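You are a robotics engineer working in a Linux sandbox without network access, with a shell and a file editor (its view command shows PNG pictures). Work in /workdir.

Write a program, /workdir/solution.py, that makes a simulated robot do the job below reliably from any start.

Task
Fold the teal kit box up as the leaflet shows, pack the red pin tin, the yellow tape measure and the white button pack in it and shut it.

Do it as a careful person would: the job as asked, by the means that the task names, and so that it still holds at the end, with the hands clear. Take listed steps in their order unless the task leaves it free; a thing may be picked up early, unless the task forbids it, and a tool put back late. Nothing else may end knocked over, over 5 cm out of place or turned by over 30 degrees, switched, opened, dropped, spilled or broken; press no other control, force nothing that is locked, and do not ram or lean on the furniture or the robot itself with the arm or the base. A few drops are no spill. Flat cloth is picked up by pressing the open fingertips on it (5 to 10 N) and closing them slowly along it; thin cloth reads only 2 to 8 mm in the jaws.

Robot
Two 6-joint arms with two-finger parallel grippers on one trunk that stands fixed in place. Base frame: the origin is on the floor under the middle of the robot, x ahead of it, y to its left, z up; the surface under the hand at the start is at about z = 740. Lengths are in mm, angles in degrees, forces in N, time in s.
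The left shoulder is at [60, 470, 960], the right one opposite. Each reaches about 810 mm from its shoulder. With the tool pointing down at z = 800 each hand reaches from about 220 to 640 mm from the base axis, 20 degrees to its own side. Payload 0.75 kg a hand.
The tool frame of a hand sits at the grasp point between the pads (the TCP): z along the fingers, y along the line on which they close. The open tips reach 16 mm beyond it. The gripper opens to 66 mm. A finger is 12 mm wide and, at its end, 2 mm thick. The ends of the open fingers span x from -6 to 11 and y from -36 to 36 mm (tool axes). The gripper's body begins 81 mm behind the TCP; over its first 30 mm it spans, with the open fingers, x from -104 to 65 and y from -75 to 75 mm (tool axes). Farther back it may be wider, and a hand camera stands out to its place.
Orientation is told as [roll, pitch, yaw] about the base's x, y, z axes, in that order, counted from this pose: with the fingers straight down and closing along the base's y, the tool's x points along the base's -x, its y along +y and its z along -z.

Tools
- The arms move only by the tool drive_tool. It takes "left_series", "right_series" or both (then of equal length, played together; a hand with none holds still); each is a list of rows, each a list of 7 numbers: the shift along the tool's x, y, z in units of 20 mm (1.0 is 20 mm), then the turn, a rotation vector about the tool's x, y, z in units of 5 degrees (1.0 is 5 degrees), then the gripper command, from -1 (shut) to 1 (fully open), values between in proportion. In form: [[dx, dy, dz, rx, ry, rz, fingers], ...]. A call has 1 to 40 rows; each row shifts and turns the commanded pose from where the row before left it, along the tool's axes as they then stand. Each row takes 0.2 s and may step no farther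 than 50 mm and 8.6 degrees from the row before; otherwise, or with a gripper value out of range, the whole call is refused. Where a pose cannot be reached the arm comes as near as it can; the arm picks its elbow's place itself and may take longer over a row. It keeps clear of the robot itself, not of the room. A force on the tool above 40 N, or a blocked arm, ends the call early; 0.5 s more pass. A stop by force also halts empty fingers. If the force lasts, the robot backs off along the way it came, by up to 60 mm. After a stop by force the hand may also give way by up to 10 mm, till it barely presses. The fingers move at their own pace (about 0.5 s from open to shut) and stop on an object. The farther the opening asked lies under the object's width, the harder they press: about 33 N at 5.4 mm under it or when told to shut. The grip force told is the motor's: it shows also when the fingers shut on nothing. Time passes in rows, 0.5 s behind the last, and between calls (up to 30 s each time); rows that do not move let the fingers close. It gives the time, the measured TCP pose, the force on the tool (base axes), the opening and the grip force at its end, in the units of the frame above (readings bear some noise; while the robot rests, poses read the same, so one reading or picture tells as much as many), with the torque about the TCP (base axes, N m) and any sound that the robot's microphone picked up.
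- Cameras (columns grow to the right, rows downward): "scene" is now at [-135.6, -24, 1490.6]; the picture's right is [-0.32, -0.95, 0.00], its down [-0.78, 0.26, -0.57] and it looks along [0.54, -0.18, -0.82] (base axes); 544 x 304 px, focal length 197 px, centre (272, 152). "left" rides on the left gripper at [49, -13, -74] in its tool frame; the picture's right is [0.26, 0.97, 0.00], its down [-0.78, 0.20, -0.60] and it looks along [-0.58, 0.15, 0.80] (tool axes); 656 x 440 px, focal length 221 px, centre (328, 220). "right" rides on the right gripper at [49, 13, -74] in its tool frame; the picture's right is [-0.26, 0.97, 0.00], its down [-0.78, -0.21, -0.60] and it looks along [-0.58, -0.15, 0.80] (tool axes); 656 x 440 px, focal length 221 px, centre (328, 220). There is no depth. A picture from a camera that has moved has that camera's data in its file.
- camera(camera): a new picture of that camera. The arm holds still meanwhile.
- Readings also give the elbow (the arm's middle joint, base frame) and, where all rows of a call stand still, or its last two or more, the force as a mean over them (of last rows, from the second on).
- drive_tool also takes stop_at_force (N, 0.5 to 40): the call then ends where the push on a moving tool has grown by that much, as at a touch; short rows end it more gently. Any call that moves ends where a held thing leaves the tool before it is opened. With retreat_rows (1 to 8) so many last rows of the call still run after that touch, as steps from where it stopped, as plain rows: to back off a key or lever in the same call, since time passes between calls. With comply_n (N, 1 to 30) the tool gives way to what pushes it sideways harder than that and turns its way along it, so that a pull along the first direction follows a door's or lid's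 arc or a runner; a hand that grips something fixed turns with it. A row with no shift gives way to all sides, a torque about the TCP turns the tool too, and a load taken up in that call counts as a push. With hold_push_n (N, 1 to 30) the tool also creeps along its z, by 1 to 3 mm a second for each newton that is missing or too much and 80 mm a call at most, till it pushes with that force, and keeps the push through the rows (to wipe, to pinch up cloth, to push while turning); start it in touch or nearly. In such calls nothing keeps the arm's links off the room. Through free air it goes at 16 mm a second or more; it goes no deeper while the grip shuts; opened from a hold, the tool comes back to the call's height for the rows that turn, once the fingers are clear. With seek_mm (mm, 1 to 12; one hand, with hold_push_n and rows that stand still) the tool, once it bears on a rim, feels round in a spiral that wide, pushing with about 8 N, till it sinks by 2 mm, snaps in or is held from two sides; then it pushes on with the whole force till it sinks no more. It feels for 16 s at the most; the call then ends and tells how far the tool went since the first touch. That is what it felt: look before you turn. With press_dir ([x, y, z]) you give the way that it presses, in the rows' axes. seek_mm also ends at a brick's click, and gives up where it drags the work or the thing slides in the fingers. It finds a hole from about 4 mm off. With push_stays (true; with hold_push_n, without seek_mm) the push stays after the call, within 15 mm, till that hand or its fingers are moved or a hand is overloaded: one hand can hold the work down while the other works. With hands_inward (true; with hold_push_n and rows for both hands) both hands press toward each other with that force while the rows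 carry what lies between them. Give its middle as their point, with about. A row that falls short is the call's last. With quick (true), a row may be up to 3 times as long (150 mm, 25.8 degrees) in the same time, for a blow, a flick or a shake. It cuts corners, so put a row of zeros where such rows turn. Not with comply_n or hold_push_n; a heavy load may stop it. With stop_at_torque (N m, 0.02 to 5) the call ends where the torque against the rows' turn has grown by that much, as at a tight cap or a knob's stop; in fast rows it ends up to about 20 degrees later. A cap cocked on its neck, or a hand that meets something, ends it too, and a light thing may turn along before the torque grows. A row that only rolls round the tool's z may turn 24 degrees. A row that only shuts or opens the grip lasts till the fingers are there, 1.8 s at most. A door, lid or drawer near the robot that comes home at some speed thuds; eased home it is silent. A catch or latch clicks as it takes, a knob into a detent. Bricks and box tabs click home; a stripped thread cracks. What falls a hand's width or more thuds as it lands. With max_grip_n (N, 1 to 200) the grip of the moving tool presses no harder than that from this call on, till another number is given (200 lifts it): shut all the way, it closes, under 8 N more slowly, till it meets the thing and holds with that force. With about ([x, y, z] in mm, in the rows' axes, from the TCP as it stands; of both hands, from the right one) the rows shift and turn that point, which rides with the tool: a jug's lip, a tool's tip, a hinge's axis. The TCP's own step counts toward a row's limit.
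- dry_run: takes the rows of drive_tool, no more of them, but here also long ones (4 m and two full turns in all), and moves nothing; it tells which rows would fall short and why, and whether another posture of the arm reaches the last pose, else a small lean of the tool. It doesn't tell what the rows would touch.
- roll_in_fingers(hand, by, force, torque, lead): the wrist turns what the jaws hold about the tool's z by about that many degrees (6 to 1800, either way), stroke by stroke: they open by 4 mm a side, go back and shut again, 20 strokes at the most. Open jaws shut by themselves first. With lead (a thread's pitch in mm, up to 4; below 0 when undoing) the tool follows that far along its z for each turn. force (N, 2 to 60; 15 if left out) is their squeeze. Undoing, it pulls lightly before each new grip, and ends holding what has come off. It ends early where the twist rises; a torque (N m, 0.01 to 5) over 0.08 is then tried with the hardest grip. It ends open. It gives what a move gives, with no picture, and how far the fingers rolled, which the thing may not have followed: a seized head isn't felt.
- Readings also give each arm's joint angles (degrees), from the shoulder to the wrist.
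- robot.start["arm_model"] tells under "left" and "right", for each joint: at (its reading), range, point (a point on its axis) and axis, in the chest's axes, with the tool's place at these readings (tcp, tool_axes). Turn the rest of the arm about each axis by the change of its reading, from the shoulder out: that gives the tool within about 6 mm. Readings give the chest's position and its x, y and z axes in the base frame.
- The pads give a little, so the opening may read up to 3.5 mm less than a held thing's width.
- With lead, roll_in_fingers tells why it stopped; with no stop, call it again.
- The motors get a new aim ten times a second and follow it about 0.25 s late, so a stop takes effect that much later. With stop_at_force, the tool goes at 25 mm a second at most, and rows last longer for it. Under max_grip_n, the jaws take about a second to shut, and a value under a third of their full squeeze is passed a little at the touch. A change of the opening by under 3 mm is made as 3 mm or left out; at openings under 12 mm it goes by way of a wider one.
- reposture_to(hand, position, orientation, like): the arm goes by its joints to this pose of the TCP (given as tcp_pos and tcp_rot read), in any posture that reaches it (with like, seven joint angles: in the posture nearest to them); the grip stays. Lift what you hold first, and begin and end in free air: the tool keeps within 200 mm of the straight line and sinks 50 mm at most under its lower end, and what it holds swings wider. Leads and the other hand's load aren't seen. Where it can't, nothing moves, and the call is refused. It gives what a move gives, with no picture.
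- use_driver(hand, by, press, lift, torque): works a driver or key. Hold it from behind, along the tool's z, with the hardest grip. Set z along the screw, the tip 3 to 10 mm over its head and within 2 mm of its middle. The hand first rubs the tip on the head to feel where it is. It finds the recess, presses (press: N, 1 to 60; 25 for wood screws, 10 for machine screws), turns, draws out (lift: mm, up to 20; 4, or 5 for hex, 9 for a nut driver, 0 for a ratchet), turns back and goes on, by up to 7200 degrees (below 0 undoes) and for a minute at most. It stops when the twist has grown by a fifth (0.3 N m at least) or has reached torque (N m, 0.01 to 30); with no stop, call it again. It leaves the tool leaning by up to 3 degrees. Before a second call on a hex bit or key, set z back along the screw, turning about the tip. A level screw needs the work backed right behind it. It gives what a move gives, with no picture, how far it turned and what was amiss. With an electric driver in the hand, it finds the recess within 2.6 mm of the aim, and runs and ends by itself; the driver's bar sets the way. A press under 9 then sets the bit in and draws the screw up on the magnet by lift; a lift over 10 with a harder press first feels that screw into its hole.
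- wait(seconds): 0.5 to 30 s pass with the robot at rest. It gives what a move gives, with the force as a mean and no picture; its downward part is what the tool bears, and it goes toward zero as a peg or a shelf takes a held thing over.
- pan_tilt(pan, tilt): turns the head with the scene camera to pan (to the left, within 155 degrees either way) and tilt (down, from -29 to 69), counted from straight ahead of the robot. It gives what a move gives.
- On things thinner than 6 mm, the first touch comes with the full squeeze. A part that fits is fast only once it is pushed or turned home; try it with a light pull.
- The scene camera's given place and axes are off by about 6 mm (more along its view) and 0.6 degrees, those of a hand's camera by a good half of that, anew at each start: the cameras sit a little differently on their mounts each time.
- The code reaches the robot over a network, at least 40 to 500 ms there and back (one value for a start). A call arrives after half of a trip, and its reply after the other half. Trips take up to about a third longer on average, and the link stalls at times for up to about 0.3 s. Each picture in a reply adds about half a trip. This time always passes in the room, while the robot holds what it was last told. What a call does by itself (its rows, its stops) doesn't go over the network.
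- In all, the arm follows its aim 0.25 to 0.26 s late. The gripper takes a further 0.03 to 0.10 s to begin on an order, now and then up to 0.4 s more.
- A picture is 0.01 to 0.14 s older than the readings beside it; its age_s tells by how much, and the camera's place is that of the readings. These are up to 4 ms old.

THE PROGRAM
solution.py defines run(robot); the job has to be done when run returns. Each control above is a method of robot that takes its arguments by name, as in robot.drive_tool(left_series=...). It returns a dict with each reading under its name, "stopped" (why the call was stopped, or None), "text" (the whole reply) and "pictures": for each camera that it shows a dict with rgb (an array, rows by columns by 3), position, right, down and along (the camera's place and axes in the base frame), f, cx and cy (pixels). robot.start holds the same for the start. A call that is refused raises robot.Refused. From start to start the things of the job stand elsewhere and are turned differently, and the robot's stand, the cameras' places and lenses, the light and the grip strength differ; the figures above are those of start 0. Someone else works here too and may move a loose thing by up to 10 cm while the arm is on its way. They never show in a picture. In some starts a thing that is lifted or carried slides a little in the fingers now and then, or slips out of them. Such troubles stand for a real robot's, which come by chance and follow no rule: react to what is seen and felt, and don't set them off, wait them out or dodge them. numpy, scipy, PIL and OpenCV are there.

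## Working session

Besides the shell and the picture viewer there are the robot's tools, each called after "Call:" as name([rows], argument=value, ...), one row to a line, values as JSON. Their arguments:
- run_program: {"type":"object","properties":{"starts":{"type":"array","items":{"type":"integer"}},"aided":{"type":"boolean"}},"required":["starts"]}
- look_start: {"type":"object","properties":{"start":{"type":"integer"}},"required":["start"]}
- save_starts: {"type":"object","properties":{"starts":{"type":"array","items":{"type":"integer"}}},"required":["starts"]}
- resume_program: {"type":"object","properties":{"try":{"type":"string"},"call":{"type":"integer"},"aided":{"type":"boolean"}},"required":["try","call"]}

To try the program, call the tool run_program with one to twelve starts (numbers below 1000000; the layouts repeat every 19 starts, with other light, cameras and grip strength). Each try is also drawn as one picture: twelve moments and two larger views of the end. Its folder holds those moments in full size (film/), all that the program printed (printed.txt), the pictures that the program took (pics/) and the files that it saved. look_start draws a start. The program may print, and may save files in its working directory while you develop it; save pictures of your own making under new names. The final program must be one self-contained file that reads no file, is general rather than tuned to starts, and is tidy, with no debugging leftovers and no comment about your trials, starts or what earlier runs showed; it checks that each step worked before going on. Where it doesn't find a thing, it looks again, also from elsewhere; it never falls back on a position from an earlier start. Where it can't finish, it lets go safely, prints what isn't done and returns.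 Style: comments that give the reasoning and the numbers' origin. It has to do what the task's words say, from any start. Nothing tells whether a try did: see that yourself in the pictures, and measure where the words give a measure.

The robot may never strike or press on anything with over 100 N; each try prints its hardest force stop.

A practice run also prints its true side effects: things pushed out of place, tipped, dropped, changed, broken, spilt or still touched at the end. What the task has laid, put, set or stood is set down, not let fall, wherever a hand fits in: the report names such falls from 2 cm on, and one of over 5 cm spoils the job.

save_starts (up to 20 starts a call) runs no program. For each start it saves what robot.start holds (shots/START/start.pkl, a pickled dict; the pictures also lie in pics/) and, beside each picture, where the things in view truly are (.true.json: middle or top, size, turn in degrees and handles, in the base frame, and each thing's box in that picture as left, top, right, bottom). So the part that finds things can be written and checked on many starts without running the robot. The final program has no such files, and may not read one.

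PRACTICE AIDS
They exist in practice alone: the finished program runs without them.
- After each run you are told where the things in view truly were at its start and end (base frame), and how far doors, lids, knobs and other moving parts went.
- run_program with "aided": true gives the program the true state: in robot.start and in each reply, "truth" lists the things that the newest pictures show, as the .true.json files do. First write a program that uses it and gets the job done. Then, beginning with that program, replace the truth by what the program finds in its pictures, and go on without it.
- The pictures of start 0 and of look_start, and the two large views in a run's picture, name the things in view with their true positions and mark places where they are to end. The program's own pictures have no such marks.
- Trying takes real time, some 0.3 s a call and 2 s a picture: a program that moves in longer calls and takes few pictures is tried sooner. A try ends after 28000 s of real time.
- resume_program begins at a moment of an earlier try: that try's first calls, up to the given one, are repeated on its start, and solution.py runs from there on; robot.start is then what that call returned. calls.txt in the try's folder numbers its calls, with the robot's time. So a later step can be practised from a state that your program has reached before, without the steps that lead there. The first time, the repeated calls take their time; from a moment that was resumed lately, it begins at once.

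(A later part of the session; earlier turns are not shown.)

Call:
run_program(starts=[9,18,7,16,13], aided=true)

```text
start 9: the program ran to its end; ended at 176 s after 101 calls; force stops 0; side effects: none; picture: runs/033_start9/film.png
truly, at the start (base frame, mm): teal kit box middle [304.0, 22.0, 741.0], turned 27.0 degrees; red pin tin middle [278.0, -313.0, 759.0], turned -87.0 degrees; teal kit box inside top [303.0, 23.0, 743.0], turned 27.0 degrees; yellow tape measure middle [368.0, -312.0, 758.0], turned -110.0 degrees; white button pack middle [458.0, -311.0, 759.0], turned -94.0 degrees; teal kit box front wall middle [350.0, -69.0, 741.0], turned to -0.0 degrees (shut 90.0, open 0.0); teal kit box left front ear middle [249.0, -121.0, 741.0], turned to -0.0 degrees (shut 90.0, open 0.0); teal kit box left side middle [202.0, -30.0, 741.0], turned to 0.0 degrees (shut 90.0, open 0.0); teal kit box wall top middle [364.0, -95.0, 741.0], turned to -0.0 degrees (shut 90.0, open 0.0); teal kit box inner wall middle [376.0, -120.0, 741.0], turned to -0.0 degrees (shut 90.0, open 0.0); teal kit box back wall middle [257.0, 113.0, 741.0], turned to -0.0 degrees (shut 90.0, open 0.0); teal kit box left back ear middle [156.0, 60.0, 741.0], turned to 0.0 degrees (shut 90.0, open 0.0); teal kit box right front ear middle [452.0, -17.0, 741.0], turned to -0.0 degrees (shut 90.0, open 0.0); teal kit box right side middle [406.0, 74.0, 741.0], turned to -0.0 degrees (shut 90.0, open 0.0); notions board middle [368.0, -312.0, 744.0], turned -90.0 degrees; teal kit box right back ear middle [360.0, 165.0, 741.0], turned to 0.0 degrees (shut 90.0, open 0.0)
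truly, at the end (base frame, mm): teal kit box middle [316.0, 36.0, 742.0], turned 17.0 degrees; red pin tin middle [278.0, -313.0, 759.0], turned -87.0 degrees; teal kit box inside top [316.0, 37.0, 743.0], turned 17.0 degrees; yellow tape measure middle [368.0, -312.0, 758.0], turned -110.0 degrees; white button pack middle [458.0, -311.0, 759.0], turned -94.0 degrees; teal kit box back wall middle [286.0, 133.0, 742.0], turned to -0.0 degrees (shut 90.0, open 0.0); teal kit box inner wall middle [362.0, -112.0, 768.0], turned to 3.6 degrees (shut 90.0, open 0.0); teal kit box right side middle [425.0, 70.0, 744.0], turned to 5.0 degrees (shut 90.0, open 0.0); teal kit box left side middle [207.0, 2.0, 742.0], turned to 0.0 degrees (shut 90.0, open 0.0); teal kit box wall top middle [354.0, -88.0, 756.0], turned to 7.3 degrees (shut 90.0, open 0.0); teal kit box right back ear middle [395.0, 167.0, 744.0], turned to 0.0 degrees (shut 90.0, open 0.0); teal kit box front wall middle [346.0, -61.0, 748.0], turned to 14.8 degrees (shut 90.0, open 0.0); teal kit box lid middle [257.0, 226.0, 741.0], turned to -0.0 degrees (shut 90.0, open 0.0); teal kit box right front ear middle [456.0, -28.0, 744.0], turned to 0.0 degrees (shut 90.0, open 0.0); teal kit box left front ear middle [237.0, -96.0, 742.0], turned to 0.0 degrees (shut 90.0, open 0.0); teal kit box right lid wing middle [355.0, 260.0, 742.0], turned to 0.1 degrees (shut 90.0, open 0.0)
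truly, parts that move: teal kit box front wall turns from 90 (shut) to 0 (open) degrees: -0 at the start, -0 to 41.9 on the way, 14.8 at the end; teal kit box left front ear turns from 90 (shut) to 0 (open) degrees: -0 at the start, -0 to -0 on the way, 0 at the end; teal kit box left side turns from 90 (shut) to 0 (open) degrees: 0 at the start, 0 to 0 on the way, 0 at the end; teal kit box wall top turns from 90 (shut) to 0 (open) degrees: -0 at the start, -0 to 23.3 on the way, 7.3 at the end; teal kit box inner wall turns from 90 (shut) to 0 (open) degrees: -0 at the start, -1.6 to 15.9 on the way, 3.6 at the end; teal kit box back wall turns from 90 (shut) to 0 (open) degrees: -0 at the start, -0 to -0 on the way, -0 at the end; teal kit box left back ear turns from 90 (shut) to 0 (open) degrees: 0 at the start, 0 to 0 on the way, 0 at the end; teal kit box right front ear turns from 90 (shut) to 0 (open) degrees: -0 at the start, -0 to -0 on the way, 0 at the end
x=316 y=36 yaw=17 fr=14.8 to=7.3 in=3.6 F=5

start 18: the program ran to its end; ended at 261 s after 142 calls; force stops 0; side effects: none; picture: runs/033_start18/film.png
truly, at the start (base frame, mm): teal kit box middle [282.0, 136.0, 741.0], turned -15.0 degrees; red pin tin middle [473.0, -210.0, 759.0], turned 66.0 degrees; teal kit box inside top [282.0, 137.0, 743.0], turned -15.0 degrees; yellow tape measure middle [393.0, -169.0, 758.0], turned 43.0 degrees; white button pack middle [313.0, -129.0, 759.0], turned 59.0 degrees; teal kit box right side middle [393.0, 105.0, 741.0], turned to 0.0 degrees (shut 90.0, open 0.0); teal kit box right front ear middle [365.0, 7.0, 741.0], turned to -0.0 degrees (shut 90.0, open 0.0); teal kit box front wall middle [255.0, 37.0, 741.0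], turned to -0.0 degrees (shut 90.0, open 0.0); teal kit box wall top middle [247.0, 9.0, 741.0], turned to -0.0 degrees (shut 90.0, open 0.0); teal kit box right back ear middle [419.0, 204.0, 741.0], turned to 0.0 degrees (shut 90.0, open 0.0); teal kit box inner wall middle [240.0, -18.0, 741.0], turned to -0.0 degrees (shut 90.0, open 0.0); teal kit box back wall middle [309.0, 234.0, 741.0], turned to -0.0 degrees (shut 90.0, open 0.0); box leaflet middle [581.0, 205.0, 873.0], turned -86.0 degrees; notions board middle [393.0, -169.0, 744.0], turned 63.0 degrees; teal kit box left back ear middle [198.0, 264.0, 741.0], turned to 0.0 degrees (shut 90.0, open 0.0); teal kit box right lid wing middle [436.0, 304.0, 741.0], turned to 0.0 degrees (shut 90.0, open 0.0)
truly, at the end (base frame, mm): teal kit box middle [289.0, 119.0, 742.0], turned -10.0 degrees; red pin tin middle [474.0, -212.0, 759.0], turned 68.0 degrees; teal kit box inside top [289.0, 121.0, 743.0], turned -10.0 degrees; yellow tape measure middle [392.0, -174.0, 758.0], turned 45.0 degrees; white button pack middle [310.0, -136.0, 759.0], turned 61.0 degrees; teal kit box back wall middle [307.0, 220.0, 742.0], turned to 0.0 degrees (shut 90.0, open 0.0); teal kit box left side middle [176.0, 140.0, 742.0], turned to 0.0 degrees (shut 90.0, open 0.0); teal kit box right side middle [402.0, 99.0, 744.0], turned to 6.4 degrees (shut 90.0, open 0.0); teal kit box inner wall middle [260.0, -38.0, 743.0], turned to 0.1 degrees (shut 90.0, open 0.0); teal kit box right back ear middle [419.0, 199.0, 744.0], turned to 0.0 degrees (shut 90.0, open 0.0); teal kit box front wall middle [271.0, 18.0, 742.0], turned to 0.7 degrees (shut 90.0, open 0.0); teal kit box wall top middle [266.0, -10.0, 742.0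], turned to 0.1 degrees (shut 90.0, open 0.0); teal kit box lid middle [324.0, 315.0, 741.0], turned to -0.0 degrees (shut 90.0, open 0.0); teal kit box left front ear middle [158.0, 39.0, 742.0], turned to 0.0 degrees (shut 90.0, open 0.0); teal kit box right front ear middle [383.0, -2.0, 744.0], turned to 0.0 degrees (shut 90.0, open 0.0); teal kit box left lid wing middle [223.0, 337.0, 742.0], turned to 0.1 degrees (shut 90.0, open 0.0)
truly, parts that move: teal kit box right side turns from 90 (shut) to 0 (open) degrees: 0 at the start, 0 to 6.4 on the way, 6.4 at the end; teal kit box right front ear turns from 90 (shut) to 0 (open) degrees: -0 at the start, -0 to -0 on the way, 0 at the end; teal kit box front wall turns from 90 (shut) to 0 (open) degrees: -0 at the start, -0 to 8.3 on the way, 0.7 at the end; teal kit box wall top turns from 90 (shut) to 0 (open) degrees: -0 at the start, -0.3 to 12.9 on the way, 0.1 at the end; teal kit box right back ear turns from 90 (shut) to 0 (open) degrees: 0 at the start, 0 to 0 on the way, 0 at the end; teal kit box inner wall turns from 90 (shut) to 0 (open) degrees: -0 at the start, -0.3 to 12.4 on the way, 0.1 at the end; teal kit box back wall turns from 90 (shut) to 0 (open) degrees: -0 at the start, -0 to -0 on the way, 0 at the end; teal kit box left back ear turns from 90 (shut) to 0 (open) degrees: 0 at the start, 0 to 0 on the way, 0 at the end
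x=289 y=119 yaw=-10 F=6.4 fr=0.7 Fw=4.1 tu=10.9

start 7: the program ran to its end; ended at 297 s after 175 calls; force stops 2, the hardest at 41 N; side effects: none; picture: runs/033_start7/film.png
truly, at the start (base frame, mm): teal kit box middle [293.0, 81.0, 741.0], turned -5.0 degrees; red pin tin middle [333.0, -176.0, 759.0], turned -122.0 degrees; teal kit box inside top [293.0, 83.0, 743.0], turned -5.0 degrees; yellow tape measure middle [406.0, -228.0, 758.0], turned -145.0 degrees; white button pack middle [480.0, -280.0, 759.0], turned -129.0 degrees; teal kit box right side middle [407.0, 72.0, 741.0], turned to 0.0 degrees (shut 90.0, open 0.0); teal kit box right front ear middle [399.0, -30.0, 741.0], turned to -0.0 degrees (shut 90.0, open 0.0); teal kit box front wall middle [284.0, -20.0, 741.0], turned to -0.0 degrees (shut 90.0, open 0.0); teal kit box wall top middle [282.0, -49.0, 741.0], turned to -0.0 degrees (shut 90.0, open 0.0); teal kit box inner wall middle [280.0, -78.0, 741.0], turned to -0.0 degrees (shut 90.0, open 0.0); box leaflet middle [567.0, 159.0, 873.0], turned -87.0 degrees; teal kit box right back ear middle [416.0, 173.0, 741.0], turned to 0.0 degrees (shut 90.0, open 0.0); teal kit box back wall middle [302.0, 183.0, 741.0], turned to -0.0 degrees (shut 90.0, open 0.0); teal kit box left side middle [179.0, 91.0, 741.0], turned to 0.0 degrees (shut 90.0, open 0.0); notions board middle [406.0, -228.0, 744.0], turned -125.0 degrees; teal kit box left back ear middle [188.0, 193.0, 741.0], turned to 0.0 degrees (shut 90.0, open 0.0)
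truly, at the end (base frame, mm): teal kit box middle [287.0, 76.0, 742.0], turned -6.0 degrees; red pin tin middle [332.0, -180.0, 759.0], turned -121.0 degrees; teal kit box inside top [287.0, 77.0, 743.0], turned -6.0 degrees; white button pack middle [481.0, -281.0, 759.0], turned -128.0 degrees; teal kit box back wall middle [297.0, 177.0, 742.0], turned to -0.0 degrees (shut 90.0, open 0.0); teal kit box inner wall middle [271.0, -79.0, 767.0], turned to 0.2 degrees (shut 90.0, open 0.0); teal kit box left side middle [173.0, 87.0, 742.0], turned to 0.0 degrees (shut 90.0, open 0.0); teal kit box right side middle [400.0, 64.0, 749.0], turned to 16.6 degrees (shut 90.0, open 0.0); teal kit box wall top middle [274.0, -52.0, 758.0], turned to -0.1 degrees (shut 90.0, open 0.0); teal kit box right back ear middle [410.0, 165.0, 749.0], turned to 0.1 degrees (shut 90.0, open 0.0); teal kit box front wall middle [276.0, -25.0, 749.0], turned to 18.0 degrees (shut 90.0, open 0.0); teal kit box lid middle [307.0, 274.0, 742.0], turned to -0.0 degrees (shut 90.0, open 0.0); teal kit box left front ear middle [162.0, -15.0, 742.0], turned to 0.1 degrees (shut 90.0, open 0.0); teal kit box right front ear middle [389.0, -38.0, 749.0], turned to 0.0 degrees (shut 90.0, open 0.0); teal kit box left lid wing middle [204.0, 288.0, 742.0], turned to 0.1 degrees (shut 90.0, open 0.0); teal kit box right lid wing middle [411.0, 266.0, 743.0], turned to 3.7 degrees (shut 90.0, open 0.0)
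truly, parts that move: teal kit box right side turns from 90 (shut) to 0 (open) degrees: 0 at the start, 0 to 50 on the way, 16.6 at the end; teal kit box right front ear turns from 90 (shut) to 0 (open) degrees: -0 at the start, -0 to -0 on the way, 0 at the end; teal kit box front wall turns from 90 (shut) to 0 (open) degrees: -0 at the start, -0 to 48 on the way, 18 at the end; teal kit box wall top turns from 90 (shut) to 0 (open) degrees: -0 at the start, -1.8 to 13.4 on the way, -0.1 at the end; teal kit box inner wall turns from 90 (shut) to 0 (open) degrees: -0 at the start, -1.6 to 13 on the way, 0.2 at the end; teal kit box right back ear turns from 90 (shut) to 0 (open) degrees: 0 at the start, 0 to 0.1 on the way, 0.1 at the end; teal kit box back wall turns from 90 (shut) to 0 (open) degrees: -0 at the start, -0 to 0.1 on the way, -0 at the end; teal kit box left side turns from 90 (shut) to 0 (open) degrees: 0 at the start, 0 to 0 on the way, 0 at the end
x=287 y=76 yaw=-6 F=16.6 fr=18 Fw=3.7 tu=5.9

start 16: the program ran to its end; ended at 265 s after 147 calls; force stops 0; side effects: none; picture: runs/033_start16/film.png
truly, at the start (base frame, mm): teal kit box middle [385.0, 117.0, 741.0], turned -4.0 degrees; red pin tin middle [295.0, -157.0, 759.0], turned -118.0 degrees; teal kit box inside top [385.0, 119.0, 743.0], turned -4.0 degrees; yellow tape measure middle [372.0, -203.0, 758.0], turned -141.0 degrees; white button pack middle [449.0, -249.0, 759.0], turned -125.0 degrees; teal kit box left side middle [270.0, 126.0, 741.0], turned to 0.0 degrees (shut 90.0, open 0.0); teal kit box left front ear middle [263.0, 24.0, 741.0], turned to -0.0 degrees (shut 90.0, open 0.0); teal kit box left back ear middle [278.0, 227.0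, 741.0], turned to 0.0 degrees (shut 90.0, open 0.0); teal kit box front wall middle [377.0, 15.0, 741.0], turned to -0.0 degrees (shut 90.0, open 0.0); notions board middle [372.0, -203.0, 744.0], turned -121.0 degrees; teal kit box inner wall middle [373.0, -42.0, 741.0], turned to -0.0 degrees (shut 90.0, open 0.0); teal kit box wall top middle [375.0, -14.0, 741.0], turned to -0.0 degrees (shut 90.0, open 0.0); teal kit box back wall middle [393.0, 219.0, 741.0], turned to -0.0 degrees (shut 90.0, open 0.0); teal kit box left lid wing middle [296.0, 327.0, 741.0], turned to 0.0 degrees (shut 90.0, open 0.0); teal kit box right side middle [499.0, 108.0, 741.0], turned to 0.0 degrees (shut 90.0, open 0.0); teal kit box lid middle [400.0, 316.0, 741.0], turned to 0.0 degrees (shut 90.0, open 0.0)
truly, at the end (base frame, mm): teal kit box middle [309.0, 119.0, 742.0], turned -4.0 degrees; red pin tin middle [295.0, -157.0, 759.0], turned -118.0 degrees; teal kit box inside top [309.0, 121.0, 743.0], turned -4.0 degrees; yellow tape measure middle [372.0, -203.0, 758.0], turned -141.0 degrees; white button pack middle [449.0, -249.0, 759.0], turned -125.0 degrees; teal kit box back wall middle [315.0, 221.0, 742.0], turned to -0.0 degrees (shut 90.0, open 0.0); teal kit box inner wall middle [298.0, -36.0, 765.0], turned to 0.2 degrees (shut 90.0, open 0.0); teal kit box left side middle [194.0, 127.0, 742.0], turned to 0.1 degrees (shut 90.0, open 0.0); teal kit box right side middle [423.0, 112.0, 742.0], turned to 0.0 degrees (shut 90.0, open 0.0); teal kit box wall top middle [300.0, -9.0, 757.0], turned to -0.0 degrees (shut 90.0, open 0.0); teal kit box left back ear middle [201.0, 229.0, 742.0], turned to 0.0 degrees (shut 90.0, open 0.0); teal kit box right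 back ear middle [430.0, 213.0, 742.0], turned to 0.3 degrees (shut 90.0, open 0.0); teal kit box front wall middle [302.0, 18.0, 749.0], turned to 16.7 degrees (shut 90.0, open 0.0); teal kit box lid middle [322.0, 318.0, 741.0], turned to -0.0 degrees (shut 90.0, open 0.0); teal kit box left front ear middle [188.0, 25.0, 742.0], turned to 0.0 degrees (shut 90.0, open 0.0); teal kit box right front ear middle [416.0, 10.0, 742.0], turned to 0.2 degrees (shut 90.0, open 0.0)
truly, parts that move: teal kit box left side turns from 90 (shut) to 0 (open) degrees: 0 at the start, 0 to 0.1 on the way, 0.1 at the end; teal kit box left front ear turns from 90 (shut) to 0 (open) degrees: -0 at the start, -0 to -0 on the way, 0 at the end; teal kit box left back ear turns from 90 (shut) to 0 (open) degrees: 0 at the start, 0 to 0 on the way, 0 at the end; teal kit box front wall turns from 90 (shut) to 0 (open) degrees: -0 at the start, -0 to 45.8 on the way, 16.7 at the end; teal kit box inner wall turns from 90 (shut) to 0 (open) degrees: -0 at the start, -0.9 to 8.7 on the way, 0.2 at the end; teal kit box wall top turns from 90 (shut) to 0 (open) degrees: -0 at the start, -1.3 to 9.7 on the way, -0 at the end; teal kit box back wall turns from 90 (shut) to 0 (open) degrees: -0 at the start, -0 to -0 on the way, -0 at the end; teal kit box left lid wing turns from 90 (shut) to 0 (open) degrees: 0 at the start, 0 to 0.1 on the way, 0.1 at the end
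x=309 y=119 yaw=-4 fr=16.7 Fw=4.6 tu=22.6

start 13: the program ran to its end; ended at 236 s after 139 calls; force stops 0; side effects: none; picture: runs/033_start13/film.png
truly, at the start (base frame, mm): teal kit box middle [374.0, 157.0, 741.0], turned 1.0 degrees; red pin tin middle [496.0, -124.0, 759.0], turned 105.0 degrees; teal kit box inside top [374.0, 159.0, 743.0], turned 1.0 degrees; yellow tape measure middle [408.0, -142.0, 758.0], turned 82.0 degrees; white button pack middle [320.0, -161.0, 759.0], turned 98.0 degrees; notions board middle [408.0, -142.0, 744.0], turned 102.0 degrees; teal kit box left side middle [259.0, 155.0, 741.0], turned to 0.0 degrees (shut 90.0, open 0.0); teal kit box inner wall middle [376.0, -3.0, 741.0], turned to -0.0 degrees (shut 90.0, open 0.0); teal kit box wall top middle [376.0, 26.0, 741.0], turned to -0.0 degrees (shut 90.0, open 0.0); teal kit box back wall middle [372.0, 259.0, 741.0], turned to -0.0 degrees (shut 90.0, open 0.0); teal kit box left back ear middle [258.0, 257.0, 741.0], turned to 0.0 degrees (shut 90.0, open 0.0); teal kit box front wall middle [376.0, 55.0, 741.0], turned to -0.0 degrees (shut 90.0, open 0.0); teal kit box left front ear middle [261.0, 52.0, 741.0], turned to -0.0 degrees (shut 90.0, open 0.0); teal kit box right side middle [488.0, 159.0, 741.0], turned to 0.0 degrees (shut 90.0, open 0.0); teal kit box right back ear middle [487.0, 260.0, 741.0], turned to 0.0 degrees (shut 90.0, open 0.0); teal kit box right front ear middle [490.0, 56.0, 741.0], turned to -0.0 degrees (shut 90.0, open 0.0)
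truly, at the end (base frame, mm): teal kit box middle [367.0, 140.0, 742.0], turned 5.0 degrees; red pin tin middle [496.0, -124.0, 759.0], turned 105.0 degrees; teal kit box inside top [366.0, 141.0, 743.0], turned 5.0 degrees; yellow tape measure middle [408.0, -142.0, 758.0], turned 82.0 degrees; white button pack middle [320.0, -161.0, 759.0], turned 98.0 degrees; teal kit box back wall middle [358.0, 241.0, 742.0], turned to 0.0 degrees (shut 90.0, open 0.0); teal kit box inner wall middle [380.0, -15.0, 767.0], turned to 4.1 degrees (shut 90.0, open 0.0); teal kit box left side middle [252.0, 130.0, 742.0], turned to 0.0 degrees (shut 90.0, open 0.0); teal kit box right side middle [481.0, 150.0, 744.0], turned to 5.0 degrees (shut 90.0, open 0.0); teal kit box wall top middle [378.0, 11.0, 755.0], turned to 5.7 degrees (shut 90.0, open 0.0); teal kit box left back ear middle [244.0, 231.0, 742.0], turned to 0.0 degrees (shut 90.0, open 0.0); teal kit box front wall middle [375.0, 39.0, 748.0], turned to 14.5 degrees (shut 90.0, open 0.0); teal kit box right back ear middle [472.0, 251.0, 744.0], turned to 0.0 degrees (shut 90.0, open 0.0); teal kit box lid middle [349.0, 338.0, 741.0], turned to -0.0 degrees (shut 90.0, open 0.0); notions board middle [408.0, -142.0, 744.0], turned 102.0 degrees; teal kit box left front ear middle [261.0, 27.0, 742.0], turned to 0.1 degrees (shut 90.0, open 0.0)
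truly, parts that move: teal kit box left side turns from 90 (shut) to 0 (open) degrees: 0 at the start, 0 to 0 on the way, 0 at the end; teal kit box inner wall turns from 90 (shut) to 0 (open) degrees: -0 at the start, -0.2 to 17.4 on the way, 4.1 at the end; teal kit box wall top turns from 90 (shut) to 0 (open) degrees: -0 at the start, -0.2 to 20.8 on the way, 5.7 at the end; teal kit box back wall turns from 90 (shut) to 0 (open) degrees: -0 at the start, -0.1 to -0 on the way, 0 at the end; teal kit box left back ear turns from 90 (shut) to 0 (open) degrees: 0 at the start, 0 to 0 on the way, 0 at the end; teal kit box front wall turns from 90 (shut) to 0 (open) degrees: -0 at the start, -0 to 41.4 on the way, 14.5 at the end; teal kit box left front ear turns from 90 (shut) to 0 (open) degrees: -0 at the start, -0 to 0.1 on the way, 0.1 at the end; teal kit box right side turns from 90 (shut) to 0 (open) degrees: 0 at the start, 0 to 5 on the way, 5 at the end
x=367 y=140 yaw=5 in=4.1 to=5.7 fr=14.5 F=5 Fw=3.1 tu=7.2
```

```bash
cd /workdir/dev; for s in 9 18 7 16 13; do echo "== $s"; ./lg 033_start$s 170 | grep -E '^(TEST|RESULT|PRY|SKIP|FAILED| inner| [0-9]+ test_)' | awk '/^TEST/{t=$0; next} /^RESULT pry/{print; next} /^RESULT/{print t, "=>", $NF, "|", L; L=""; next} /^ inner/{L=L" lean "$NF; next} /test_stroke/{for(i=1;i<=NF;i++) if($i~/^o[0-9]/) L=L" "$i$(i+1); next} /^(SKIP|FAILED|PRY)/{print; L=""}'; done
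```

```text
== 9
TEST far left 0 16 22 6 3 5 => 4.9 |  o60g0 o60g0 o60g0 o60g0 o60g0 lean -2.9 o50g15 lean -3.3 o28g0 lean 47.2 o60g0 o64g0
SKIP tuck
SKIP far wing
PRY -90 8
RESULT pry 8 -> 0.0 1.9 -1.6
PRY -90 11
RESULT pry 11 -> 14.8 7.3 3.6
== 18
TEST far left -55 16 22 6 3 5 => 6.2 |  o60g0 o60g0 o59g0 lean -4.0 o47g15 lean -3.4 o29g0 lean 48.4 o59g0 o66g0
TEST tuck left 0 10 20 7 0 5 => 0.0 |  o54g0 o54g0 o53g0 lean -4.0 o43g8 lean -3.6 o29g0 lean 49.3 o53g0 o66g0
TEST tuck left 0 16 22 0 3 5 => 10.9 |  o54g0 o54g0 o54g0 o54g0 o54g0 o53g0 lean -2.9 o48g14 lean -2.9 o29g0 lean 48.9 o55g0 o66g0
TEST far wing left -205 16 22 0 3 5 => 4.1 |  o52g0 o52g0 o52g0 o52g0 lean -2.8 o45g16 lean -3.0 o28g0 lean 48.3 o52g0 o66g0
PRY -90 8
RESULT pry 8 -> 0.2 -0.2 -0.2
PRY -90 11
RESULT pry 11 -> 0.3 -0.3 -0.3
PRY -90 14
RESULT pry 14 -> 0.7 0.1 0.1
== 7
TEST far left 0 16 22 6 3 5 => 0.1 |  o60g0 o60g0 o60g0 o60g0 o60g0 o59g0 lean -3.0 o55g15 lean -2.7 o31g0 lean 48.7 o61g0 o66g0
TEST far left 0 22 24 6 6 8 => 0.2 |  o61g0 o61g0 o61g0 o60g0 lean -2.8 o52g22 lean -3.0 o28g0 lean 47.7 o61g0 o64g0
TEST far left -55 22 24 6 6 8 => 16.5 |  o60g0 o60g0 o60g0 o59g0 lean -3.0 o54g21 lean -2.9 o46g23 lean 48.0 o60g0 o66g0
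TEST tuck left 0 10 20 7 0 5 => 0.0 |  o53g0 o53g0 o53g0 o52g0 lean -3.8 o46g0 lean -3.9 o30g0 lean 50.5 o53g0 o66g0
TEST tuck left 0 16 22 0 3 5 => 5.8 |  o53g0 o53g0 o54g1 lean -2.7 o45g14 lean -2.9 o39g0 lean 25.3 o52g0 o66g0
TEST far wing left -205 16 22 0 3 5 => 3.7 |  o52g0 o52g0 o52g0 o52g0 o52g0 lean -2.8 o45g15 lean -3.0 o29g0 lean 49.0 o54g0 o66g0
PRY -90 8
RESULT pry 8 -> 4.2 -1.6 -1.3
PRY -90 11
RESULT pry 11 -> 6.2 -1.3 -0.9
PRY -90 14
RESULT pry 14 -> 18.0 -0.1 0.2
== 16
TEST far left 0 16 22 6 3 5 => -0.0 |  o59g0 o59g0 o59g0 o58g0 lean -3.6 o43g14 lean -3.5 o30g0 lean 47.8 o61g0 o66g0
TEST far left 0 22 24 6 6 8 => -0.0 |  o60g0 o60g0 o60g0 o60g0 o59g0 lean -3.4 o34g11 lean -4.5 o29g0 lean 46.9 o62g0 o65g0
TEST far left 0 22 24 6 6 8 => -0.0 |  o62g0 o62g0 o61g0 lean -3.2 o38g12 lean -4.0 o29g0 lean 47.4 o61g0 o64g0
TEST tuck left 0 10 20 7 0 5 => 0.0 |  o53g0 o53g0 o53g0 o53g0 lean -3.8 o42g8 lean -3.6 o29g0 lean 48.9 o52g0 o66g0
TEST tuck left 0 16 22 0 3 5 => 22.6 |  o54g0 o54g0 o54g0 lean -3.1 o47g16 lean -3.0 o39g15 lean 49.5 o53g0 o66g0
TEST far wing left -205 16 22 0 3 5 => 4.5 |  o53g0 o53g0 o53g0 lean -2.9 o46g14 lean -3.1 o29g0 lean 48.6 o52g0 o66g0
PRY -90 8
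RESULT pry 8 -> 5.6 -1.3 -0.9
PRY -90 11
RESULT pry 11 -> 16.7 -0.0 0.2
== 13
TEST far left 0 16 22 6 3 5 => 4.8 |  o59g0 o59g0 o59g0 o59g0 o60g0 lean -3.5 o50g15 lean -3.2 o28g0 lean 47.8 o61g0 o66g0
TEST tuck left 0 10 20 7 0 5 => 0.0 |  o53g0 o53g0 o53g0 o52g0 lean -3.7 o43g9 lean -3.5 o29g0 lean 49.3 o53g0 o66g0
TEST tuck left 0 16 22 0 3 5 => 7.2 |  o53g0 o53g0 o53g0 o53g0 o54g1 lean -2.8 o46g14 lean -3.1 o28g0 lean 48.9 o54g0 o66g0
TEST far wing left -205 16 22 0 3 5 => 3.1 |  o52g0 o52g0 o52g0 o52g0 o51g0 lean -2.7 o45g14 lean -2.4 o28g0 lean 25.4 o54g0 o66g0
PRY -90 8
RESULT pry 8 -> 0.4 -0.2 -0.1
PRY -90 11
RESULT pry 11 -> 0.8 -0.1 -0.2
PRY -90 14
RESULT pry 14 -> 14.5 5.7 4.1
```

```bash
cd /workdir/dev; for s in 18 7 16; do echo "== $s"; ./lg 033_start$s 150 | awk '/^PRY/{f=1} f' | grep -E '^(RESULT|PRY| inner| [0-9]+ test_| !)' | awk '/^PRY/{n=0} /test_pry/{l=$0; next} /^ inner/{sub(/ [0-9]+ test_pry r \[[^]]*\]/,"",l); sub(/ inner \[[^]]*\]/,"",$0); print $0, l; next} {print}'; done
```

```text
== 18
PRY -90 8
 outer [0.9 -188.6 0.5] lean -9.9  e[0.9 -0.7 0.1] F[-1 -1 7] o40 g1 | 
 outer [-0.8 -182.9 0.3] lean -9.9  e[-0.5 0.4 -0.1] F[0 -8 6] o41 g4 | 
 outer [-1.3 -178.1 28.6] lean -10.3  e[-1. 1.8 0.9] F[1 -6 -4] o41 g3 | fr=8.3 to=7.8 in=7
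 outer [-4.4 -144.1 80.5] lean -10.0  e[-4.4 1.6 -1.5] F[-1 -6 1] o40 g0 | fr=0.2 to=-0.2 in=-0.2
RESULT pry 8 -> 0.2 -0.2 -0.2
PRY -90 11
 outer [0.4 -187.5 0.3] lean -10.1  e[0.5 0.1 0.1] F[0 -1 10] o40 g0 | 
 outer [-1. -182. 0.4] lean -9.9  e[-0.6 1.3 0.1] F[0 -13 2] o41 g3 | 
 outer [-1.5 -177. 27.9] lean -10.5  e[-1.2 3.1 0.4] F[1 -9 -2] o42 g4 | fr=6 to=9.6 in=9
 outer [-4.9 -143.3 79.4] lean -10.1  e[-4.9 2.5 -2.6] F[-2 -8 1] o40 g0 | fr=0.3 to=-0.3 in=-0.3
RESULT pry 11 -> 0.3 -0.3 -0.3
PRY -90 14
 outer [0.6 -188.1 0.3] lean -10.1  e[0.6 -0.4 -0.] F[1 1 8] o40 g0 | 
 outer [-2.1 -181.7 0.3] lean -10.3  e[-1.7 1.9 0.3] F[0 -17 4] o42 g5 | 
 outer [-3.3 -175.1 30.4] lean -11.1  e[-2.8 5.1 3.1] F[1 -12 -2] o42 g5 | fr=4.1 to=12.9 in=12.4
 outer [-7. -144.1 80.2] lean -10.5  e[-7. 1.6 -1.6] F[-2 -7 1] o40 g0 | fr=0.7 to=0.1 in=0.1
RESULT pry 14 -> 0.7 0.1 0.1
== 7
PRY -90 8
 outer [0.2 -187.4 -0.2] lean -9.9  e[0.3 -0.1 -0.8] F[-2 -3 6] o39 g0 | 
 outer [-0.3 -183.5 -0.3] lean -9.7  e[0. -0.2 -0.7] F[-1 -17 5] o41 g5 | 
 outer [-0.3 -179. 26.9] lean -10.4  e[0.2 0.8 -0.8] F[2 -13 -2] o41 g4 | fr=5.5 to=10.1 in=9.5
 outer [-7.5 -137.4 83.8] lean -11.2  e[-7.4 7.7 2.1] F[-3 -7 0] o39 g0 | fr=4.1 to=-1.6 in=-1.3
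RESULT pry 8 -> 4.2 -1.6 -1.3
PRY -90 11
 outer [0.2 -189.8 1.5] lean -9.5  e[0.2 -2.7 -4.2] F[2 2 3] o39 g0 | 
 outer [-1.2 -183. 4.3] lean -9.6  e[-1. 0.2 -1.2] F[-2 -19 2] o41 g6 | 
 outer [-1.2 -177.3 31.8] lean -10.4  e[-0.8 1.3 -0.7] F[0 -16 -1] o41 g6 | y=78 fr=9.5 to=8.3 in=8.1
 outer [-4.5 -136.9 86.7] lean -10.3  e[-4.5 4.1 1.5] F[-2 -7 0] o39 g0 | fr=6.2 to=-1.3 in=-0.9
RESULT pry 11 -> 6.2 -1.3 -0.9
PRY -90 14
 outer [-0. -187.1 7.4] lean -10.0  e[-0. -0.4 -2.4] F[0 -1 2] o39 g0 | 
 outer [-1.5 -182.7 8.1] lean -10.0  e[-1.2 0.5 -1.5] F[1 -19 4] o42 g7 | 
 outer [-2.3 -170.8 42.] lean -11.5  e[-1.8 6.7 5.9] F[1 -14 1] o42 g5 | fr=13 to=13.4 in=13
 outer [-8.7 -136.6 87.2] lean -10.2  e[-8.7 1.7 -0.5] F[-3 -9 0] o40 g1 | fr=48 to=9.2 in=8.2
RESULT pry 14 -> 18.0 -0.1 0.2
== 16
PRY -90 8
 outer [0.3 -188.5 1.] lean -9.8  e[0.3 -0.9 0.6] F[0 -1 9] o40 g1 | 
 outer [0.1 -183.6 0.8] lean -9.9  e[0.5 -0.4 0.5] F[0 -11 7] o41 g4 | 
 outer [-0.2 -179.3 28.2] lean -10.7  e[0.3 0.4 0.7] F[0 -10 -4] o41 g4 | fr=6.8 in=8 to=8.7
 outer [-5.2 -141. 82.2] lean -10.8  e[-5. 4.5 0.5] F[-4 -8 1] o40 g0 | fr=5.5 in=-0.9 to=-1.3
RESULT pry 8 -> 5.6 -1.3 -0.9
PRY -90 11
 outer [0.9 -189.3 5.5] lean -9.8  e[0.8 -2. -3.3] F[1 1 3] o40 g0 | 
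 outer [-2.9 -183.2 5.4] lean -10.0  e[-2.5 -0.1 -3.2] F[1 -12 4] o41 g6 | y=120
 outer [-3.3 -174.9 36.6] lean -10.9  e[-2.7 2.5 1.2] F[1 -12 0] o41 g4 | fr=13.5 in=8.5 to=9
 outer [-4.1 -138.7 83.7] lean -10.1  e[-3.9 0.2 -3.5] F[-3 -9 1] o40 g1 | fr=45.8
RESULT pry 11 -> 16.7 -0.0 0.2
```

```bash
cd /workdir/dev; for s in 16 7 9; do ./lg 033_start$s 150 | awk '/^TEST/{f=1} /^PRY/{f=0} f' | grep -E '^(RESULT|TEST| inner| [0-9]+ test_| !)' | awk '/test_stroke/{l=$0; next} /^ inner/{sub(/ [0-9]+ test_stroke l \[[^]]*\]/,"",l); print $0, l; next} /^RESULT/{print "=>",$NF; next} {print}' | head -28; done
```

```text
TEST far left 0 16 22 6 3 5
 inner [86.7 0.7 2.9] outer [144.9 0.5 -0.8] lean -3.6  e[0.9 0.6 0.2] F[-9 5 28] o58 g0 | 
 inner [93.7 0.8 2.4] outer [136.8 1.1 -0.3] lean -3.5  e[2.8 1. 0.] F[6 0 20] o43 g14 | x=360
 inner [86. 2.6 3.9] outer [106.1 3.9 26.1] lean 47.8  e[-5.9 3.2 -8.1] F[5 -5 13] o30 g0 | x=350 y=123 yaw=-4
=> -0.0
TEST far left 0 22 24 6 6 8
 inner [85.6 0.6 2.7] outer [144.8 0.5 -0.8] lean -3.4  e[0.3 0.5 0.1] F[-5 2 30] o59 g0 | 
 inner [94.7 0.2 2.3] outer [128.2 0.6 -0.3] lean -4.5  e[-1. 0.4 -0.] F[10 -3 23] o34 g11 | x=337 y=128 yaw=-6 z=741
 inner [81.9 1.5 3.9] outer [101.5 2.8 24.9] lean 46.9  e[-10.2 2.1 -8.7] F[2 -3 15] o29 g0 | x=324 y=129 yaw=-4 z=742
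=> -0.0
TEST far left 0 22 24 6 6 8
 inner [84.9 0.1 2.6] outer [145.8 -0.1 -0.8] lean -3.2  e[0.4 -0. 0.] F[-2 1 30] o61 g0 | 
 inner [93.6 0.5 2.4] outer [131.7 1.1 -0.3] lean -4.0  e[0.3 0.8 -0.] F[13 -4 24] o38 g12 | x=316 y=131 z=741
 inner [81.6 2.1 3.6] outer [100.9 3. 24.7] lean 47.4  e[-10.7 2.5 -8.9] F[4 -5 14] o29 g0 | x=302 y=135
=> -0.0
TEST tuck left 0 10 20 7 0 5
 inner [0.3 267. 3.5] outer [0.7 319.6 0.] lean -3.8  e[0.5 -0.4 0.8] F[1 -1 32] o53 g0 | 
 inner [0.9 277.7 2.9] outer [1. 319.5 0.3] lean -3.6  e[1. 7.3 0.4] F[-3 10 32] o42 g8 | y=136
 inner [-1.2 271.7 4.1] outer [-1.9 291. 26.2] lean 48.9  e[-1.6 -0.7 -5.3] F[-3 3 5] o29 g0 | x=302 y=134 yaw=-5
=> 0.0
TEST tuck left 0 16 22 0 3 5
 inner [-1.4 266.7 2.9] outer [-1. 320.3 0.] lean -3.1  e[-1.2 -0.3 -0.] F[-4 -1 32] o54 g0 | 
 inner [-1.3 270.4 2.7] outer [-1. 317.2 0.2] lean -3.0  e[-1.2 2.4 -0.2] F[-6 8 32] o47 g16 | x=302 y=130
 inner [-0.4 270.7 4.8] outer [-1.4 296. 34.6] lean 49.5  e[-0.9 1.3 -0.7] F[-6 4 18] o39 g15 | x=308 y=125 yaw=-5 tu=52.2
=> 22.6
TEST far wing left -205 16 22 0 3 5
 inner [79.9 205.8 2.7] outer [132.6 206.1 0.] lean -2.9  e[-0.3 0.9 -0.2] F[2 -1 23] o53 g0 | 
 inner [80.8 205.5 2.7] outer [126.7 205.8 0.2] lean -3.1  e[-0.4 0.6 -0.2] F[8 0 17] o46 g14 | 
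TEST far left 0 16 22 6 3 5
 inner [85.9 0.7 2.9] outer [144.9 -0.5 -0.2] lean -3.0  e[0.5 0.1 0.5] F[-7 3 28] o59 g0 | x=294 y=82
 inner [87.3 0.9 3.1] outer [142.2 -0.4 0.6] lean -2.7  e[2.4 0.2 0.8] F[6 -5 20] o55 g15 | x=295
 inner [87.6 0.6 4.4] outer [108. 1.8 27.6] lean 48.7  e[-4.1 1.2 -7.1] F[1 -5 12] o31 g0 | x=292 y=81 yaw=-3
=> 0.1
TEST far left 0 22 24 6 6 8
 inner [86.4 0.9 2.9] outer [146.4 -0.2 -0.1] lean -2.8  e[1.5 0.3 0.6] F[-6 0 28] o60 g0 | x=291 y=83 z=741
 inner [86.3 2.2 3.] outer [138.7 1.2 0.3] lean -3.0  e[0.1 1.7 0.7] F[13 -9 22] o52 g22 | x=289 yaw=-3
 inner [87.5 3.4 4.2] outer [106.1 4.4 24.6] lean 47.7  e[-5.1 3.9 -8.7] F[3 -4 13] o28 g0 | x=285 yaw=-2
=> 0.2
TEST far left -55 22 24 6 6 8
 inner [85.8 56.1 2.7] outer [144.7 54.9 -0.4] lean -3.0  e[0.3 0.5 0.3] F[-11 5 33] o59 g0 | y=83 yaw=-2 z=741
 inner [87. 56.4 2.8] outer [140.5 55.4 0.1] lean -2.9  e[1.4 0.9 0.4] F[15 -7 25] o54 g21 | x=287
 inner [84.3 54.4 5.6] outer [115.2 57.2 40.1] lean 48.0  e[-2.2 0.8 -0.2] F[-1 -3 22] o46 g23 | x=283 y=78 yaw=2 F=50
=> 16.5
TEST tuck left 0 10 20 7 0 5
 inner [-0.4 268.1 3.5] outer [0.1 319.9 0.1] lean -3.8  e[-0.1 0.2 0.8] F[1 -1 34] o52 g0 | 
 ! 68 ['stopped in row 3 (left hand): the force on the tool passed its limit at 41 N (the readings are from after the stop); the commanded pose is now
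 inner [-0.8 273.9 3.7] outer [-0.3 319.6 0.6] lean -3.9  e[0. 0. 0.] F[-2 1 2] o46 g0 | 
 inner [7.5 275.6 5.2] outer [6.4 294.3 28.] lean 50.5  e[6.9 2.9 -3.9] F[-3 3 4] o30 g0 | x=287 y=83
=> 0.0
TEST tuck left 0 16 22 0 3 5
 inner [-0.3 268.6 3.] outer [0.5 322.1 0.4] lean -2.7  e[0.1 1.6 0.2] F[-1 -1 31] o54 g1 | 
 inner [-0.2 269.2 2.9] outer [0.6 313.8 0.6] lean -2.9  e[0.2 0.1 0.1] F[-6 7 36] o45 g14 | y=78
 ! 77 ['stopped in row 8 (left hand): the force on the tool passed its limit at 40 N (the readings are from after the stop); the commanded pose is now
 inner [2.2 272.5 3.9] outer [2. 308.1 20.7] lean 25.3  e[0. 0. 0.] F[3 -2 0] o39 g0 | x=286 y=77 tu=5.6
=> 5.8
TEST far wing left -205 16 22 0 3 5
TEST far left 0 16 22 6 3 5
 inner [85.1 1. 3.2] outer [144.5 0.4 0.1] lean -2.9  e[-0.1 0.7 0.8] F[-5 8 30] o60 g0 | 
 inner [91.4 0.4 3.3] outer [141.4 0.2 0.4] lean -3.3  e[4. 0.3 0.8] F[6 -4 27] o50 g15 | x=305 y=23 z=742
 inner [90.7 3.7 4.5] outer [109.9 4.8 25.2] lean 47.2  e[-1.6 4.3 -8.2] F[3 -2 16] o28 g0 | x=302 yaw=29 F=3.8
=> 4.9
```

```bash
cd /workdir/runs; for d in 033_start*; do echo $d $(stat -c '%y' $d/solution.py $d/ck_survey.pkl $d/log.txt $d/film.png | cut -c12-19 | tr '\n' ' '); done; for d in 032_start*; do echo $d $(stat -c '%y' $d/solution.py $d/ck_survey.pkl $d/log.txt $d/film.png 2>/dev/null| cut -c12-19 | tr '\n' ' ') $(tail -1 $d/calls.txt); done
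```

```text
033_start13 21:06:39 21:10:09 21:19:46 00:00:00
033_start16 21:05:53 21:09:28 21:21:00 00:00:00
033_start18 21:05:50 21:09:37 21:20:56 00:00:00
033_start7 21:05:52 21:09:30 21:22:59 00:00:00
033_start9 21:05:54 21:09:29 21:16:00 00:00:00
032_start0 19:44:21 19:47:05 20:01:41 00:00:00 150 295.7 s drive_tool
032_start13 19:45:04 19:46:40 00:00:00 18 34.3 s camera
032_start16 19:44:21 19:47:00 20:36:02 00:00:00 500 832.5 s camera
032_start18 19:45:04 19:47:45 20:04:26 00:00:00 172 353.7 s camera
032_start2 19:45:03 19:47:47 19:47:47 00:00:00 25 59.9 s camera
032_start5 19:45:04 19:47:38 20:27:44 00:00:00 428 747.0 s camera
032_start7 19:44:21 19:47:08 20:47:36 00:00:00 590 989.6 s camera
032_start9 19:44:21 19:47:06 19:59:03 00:00:00 118 256.6 s camera
```

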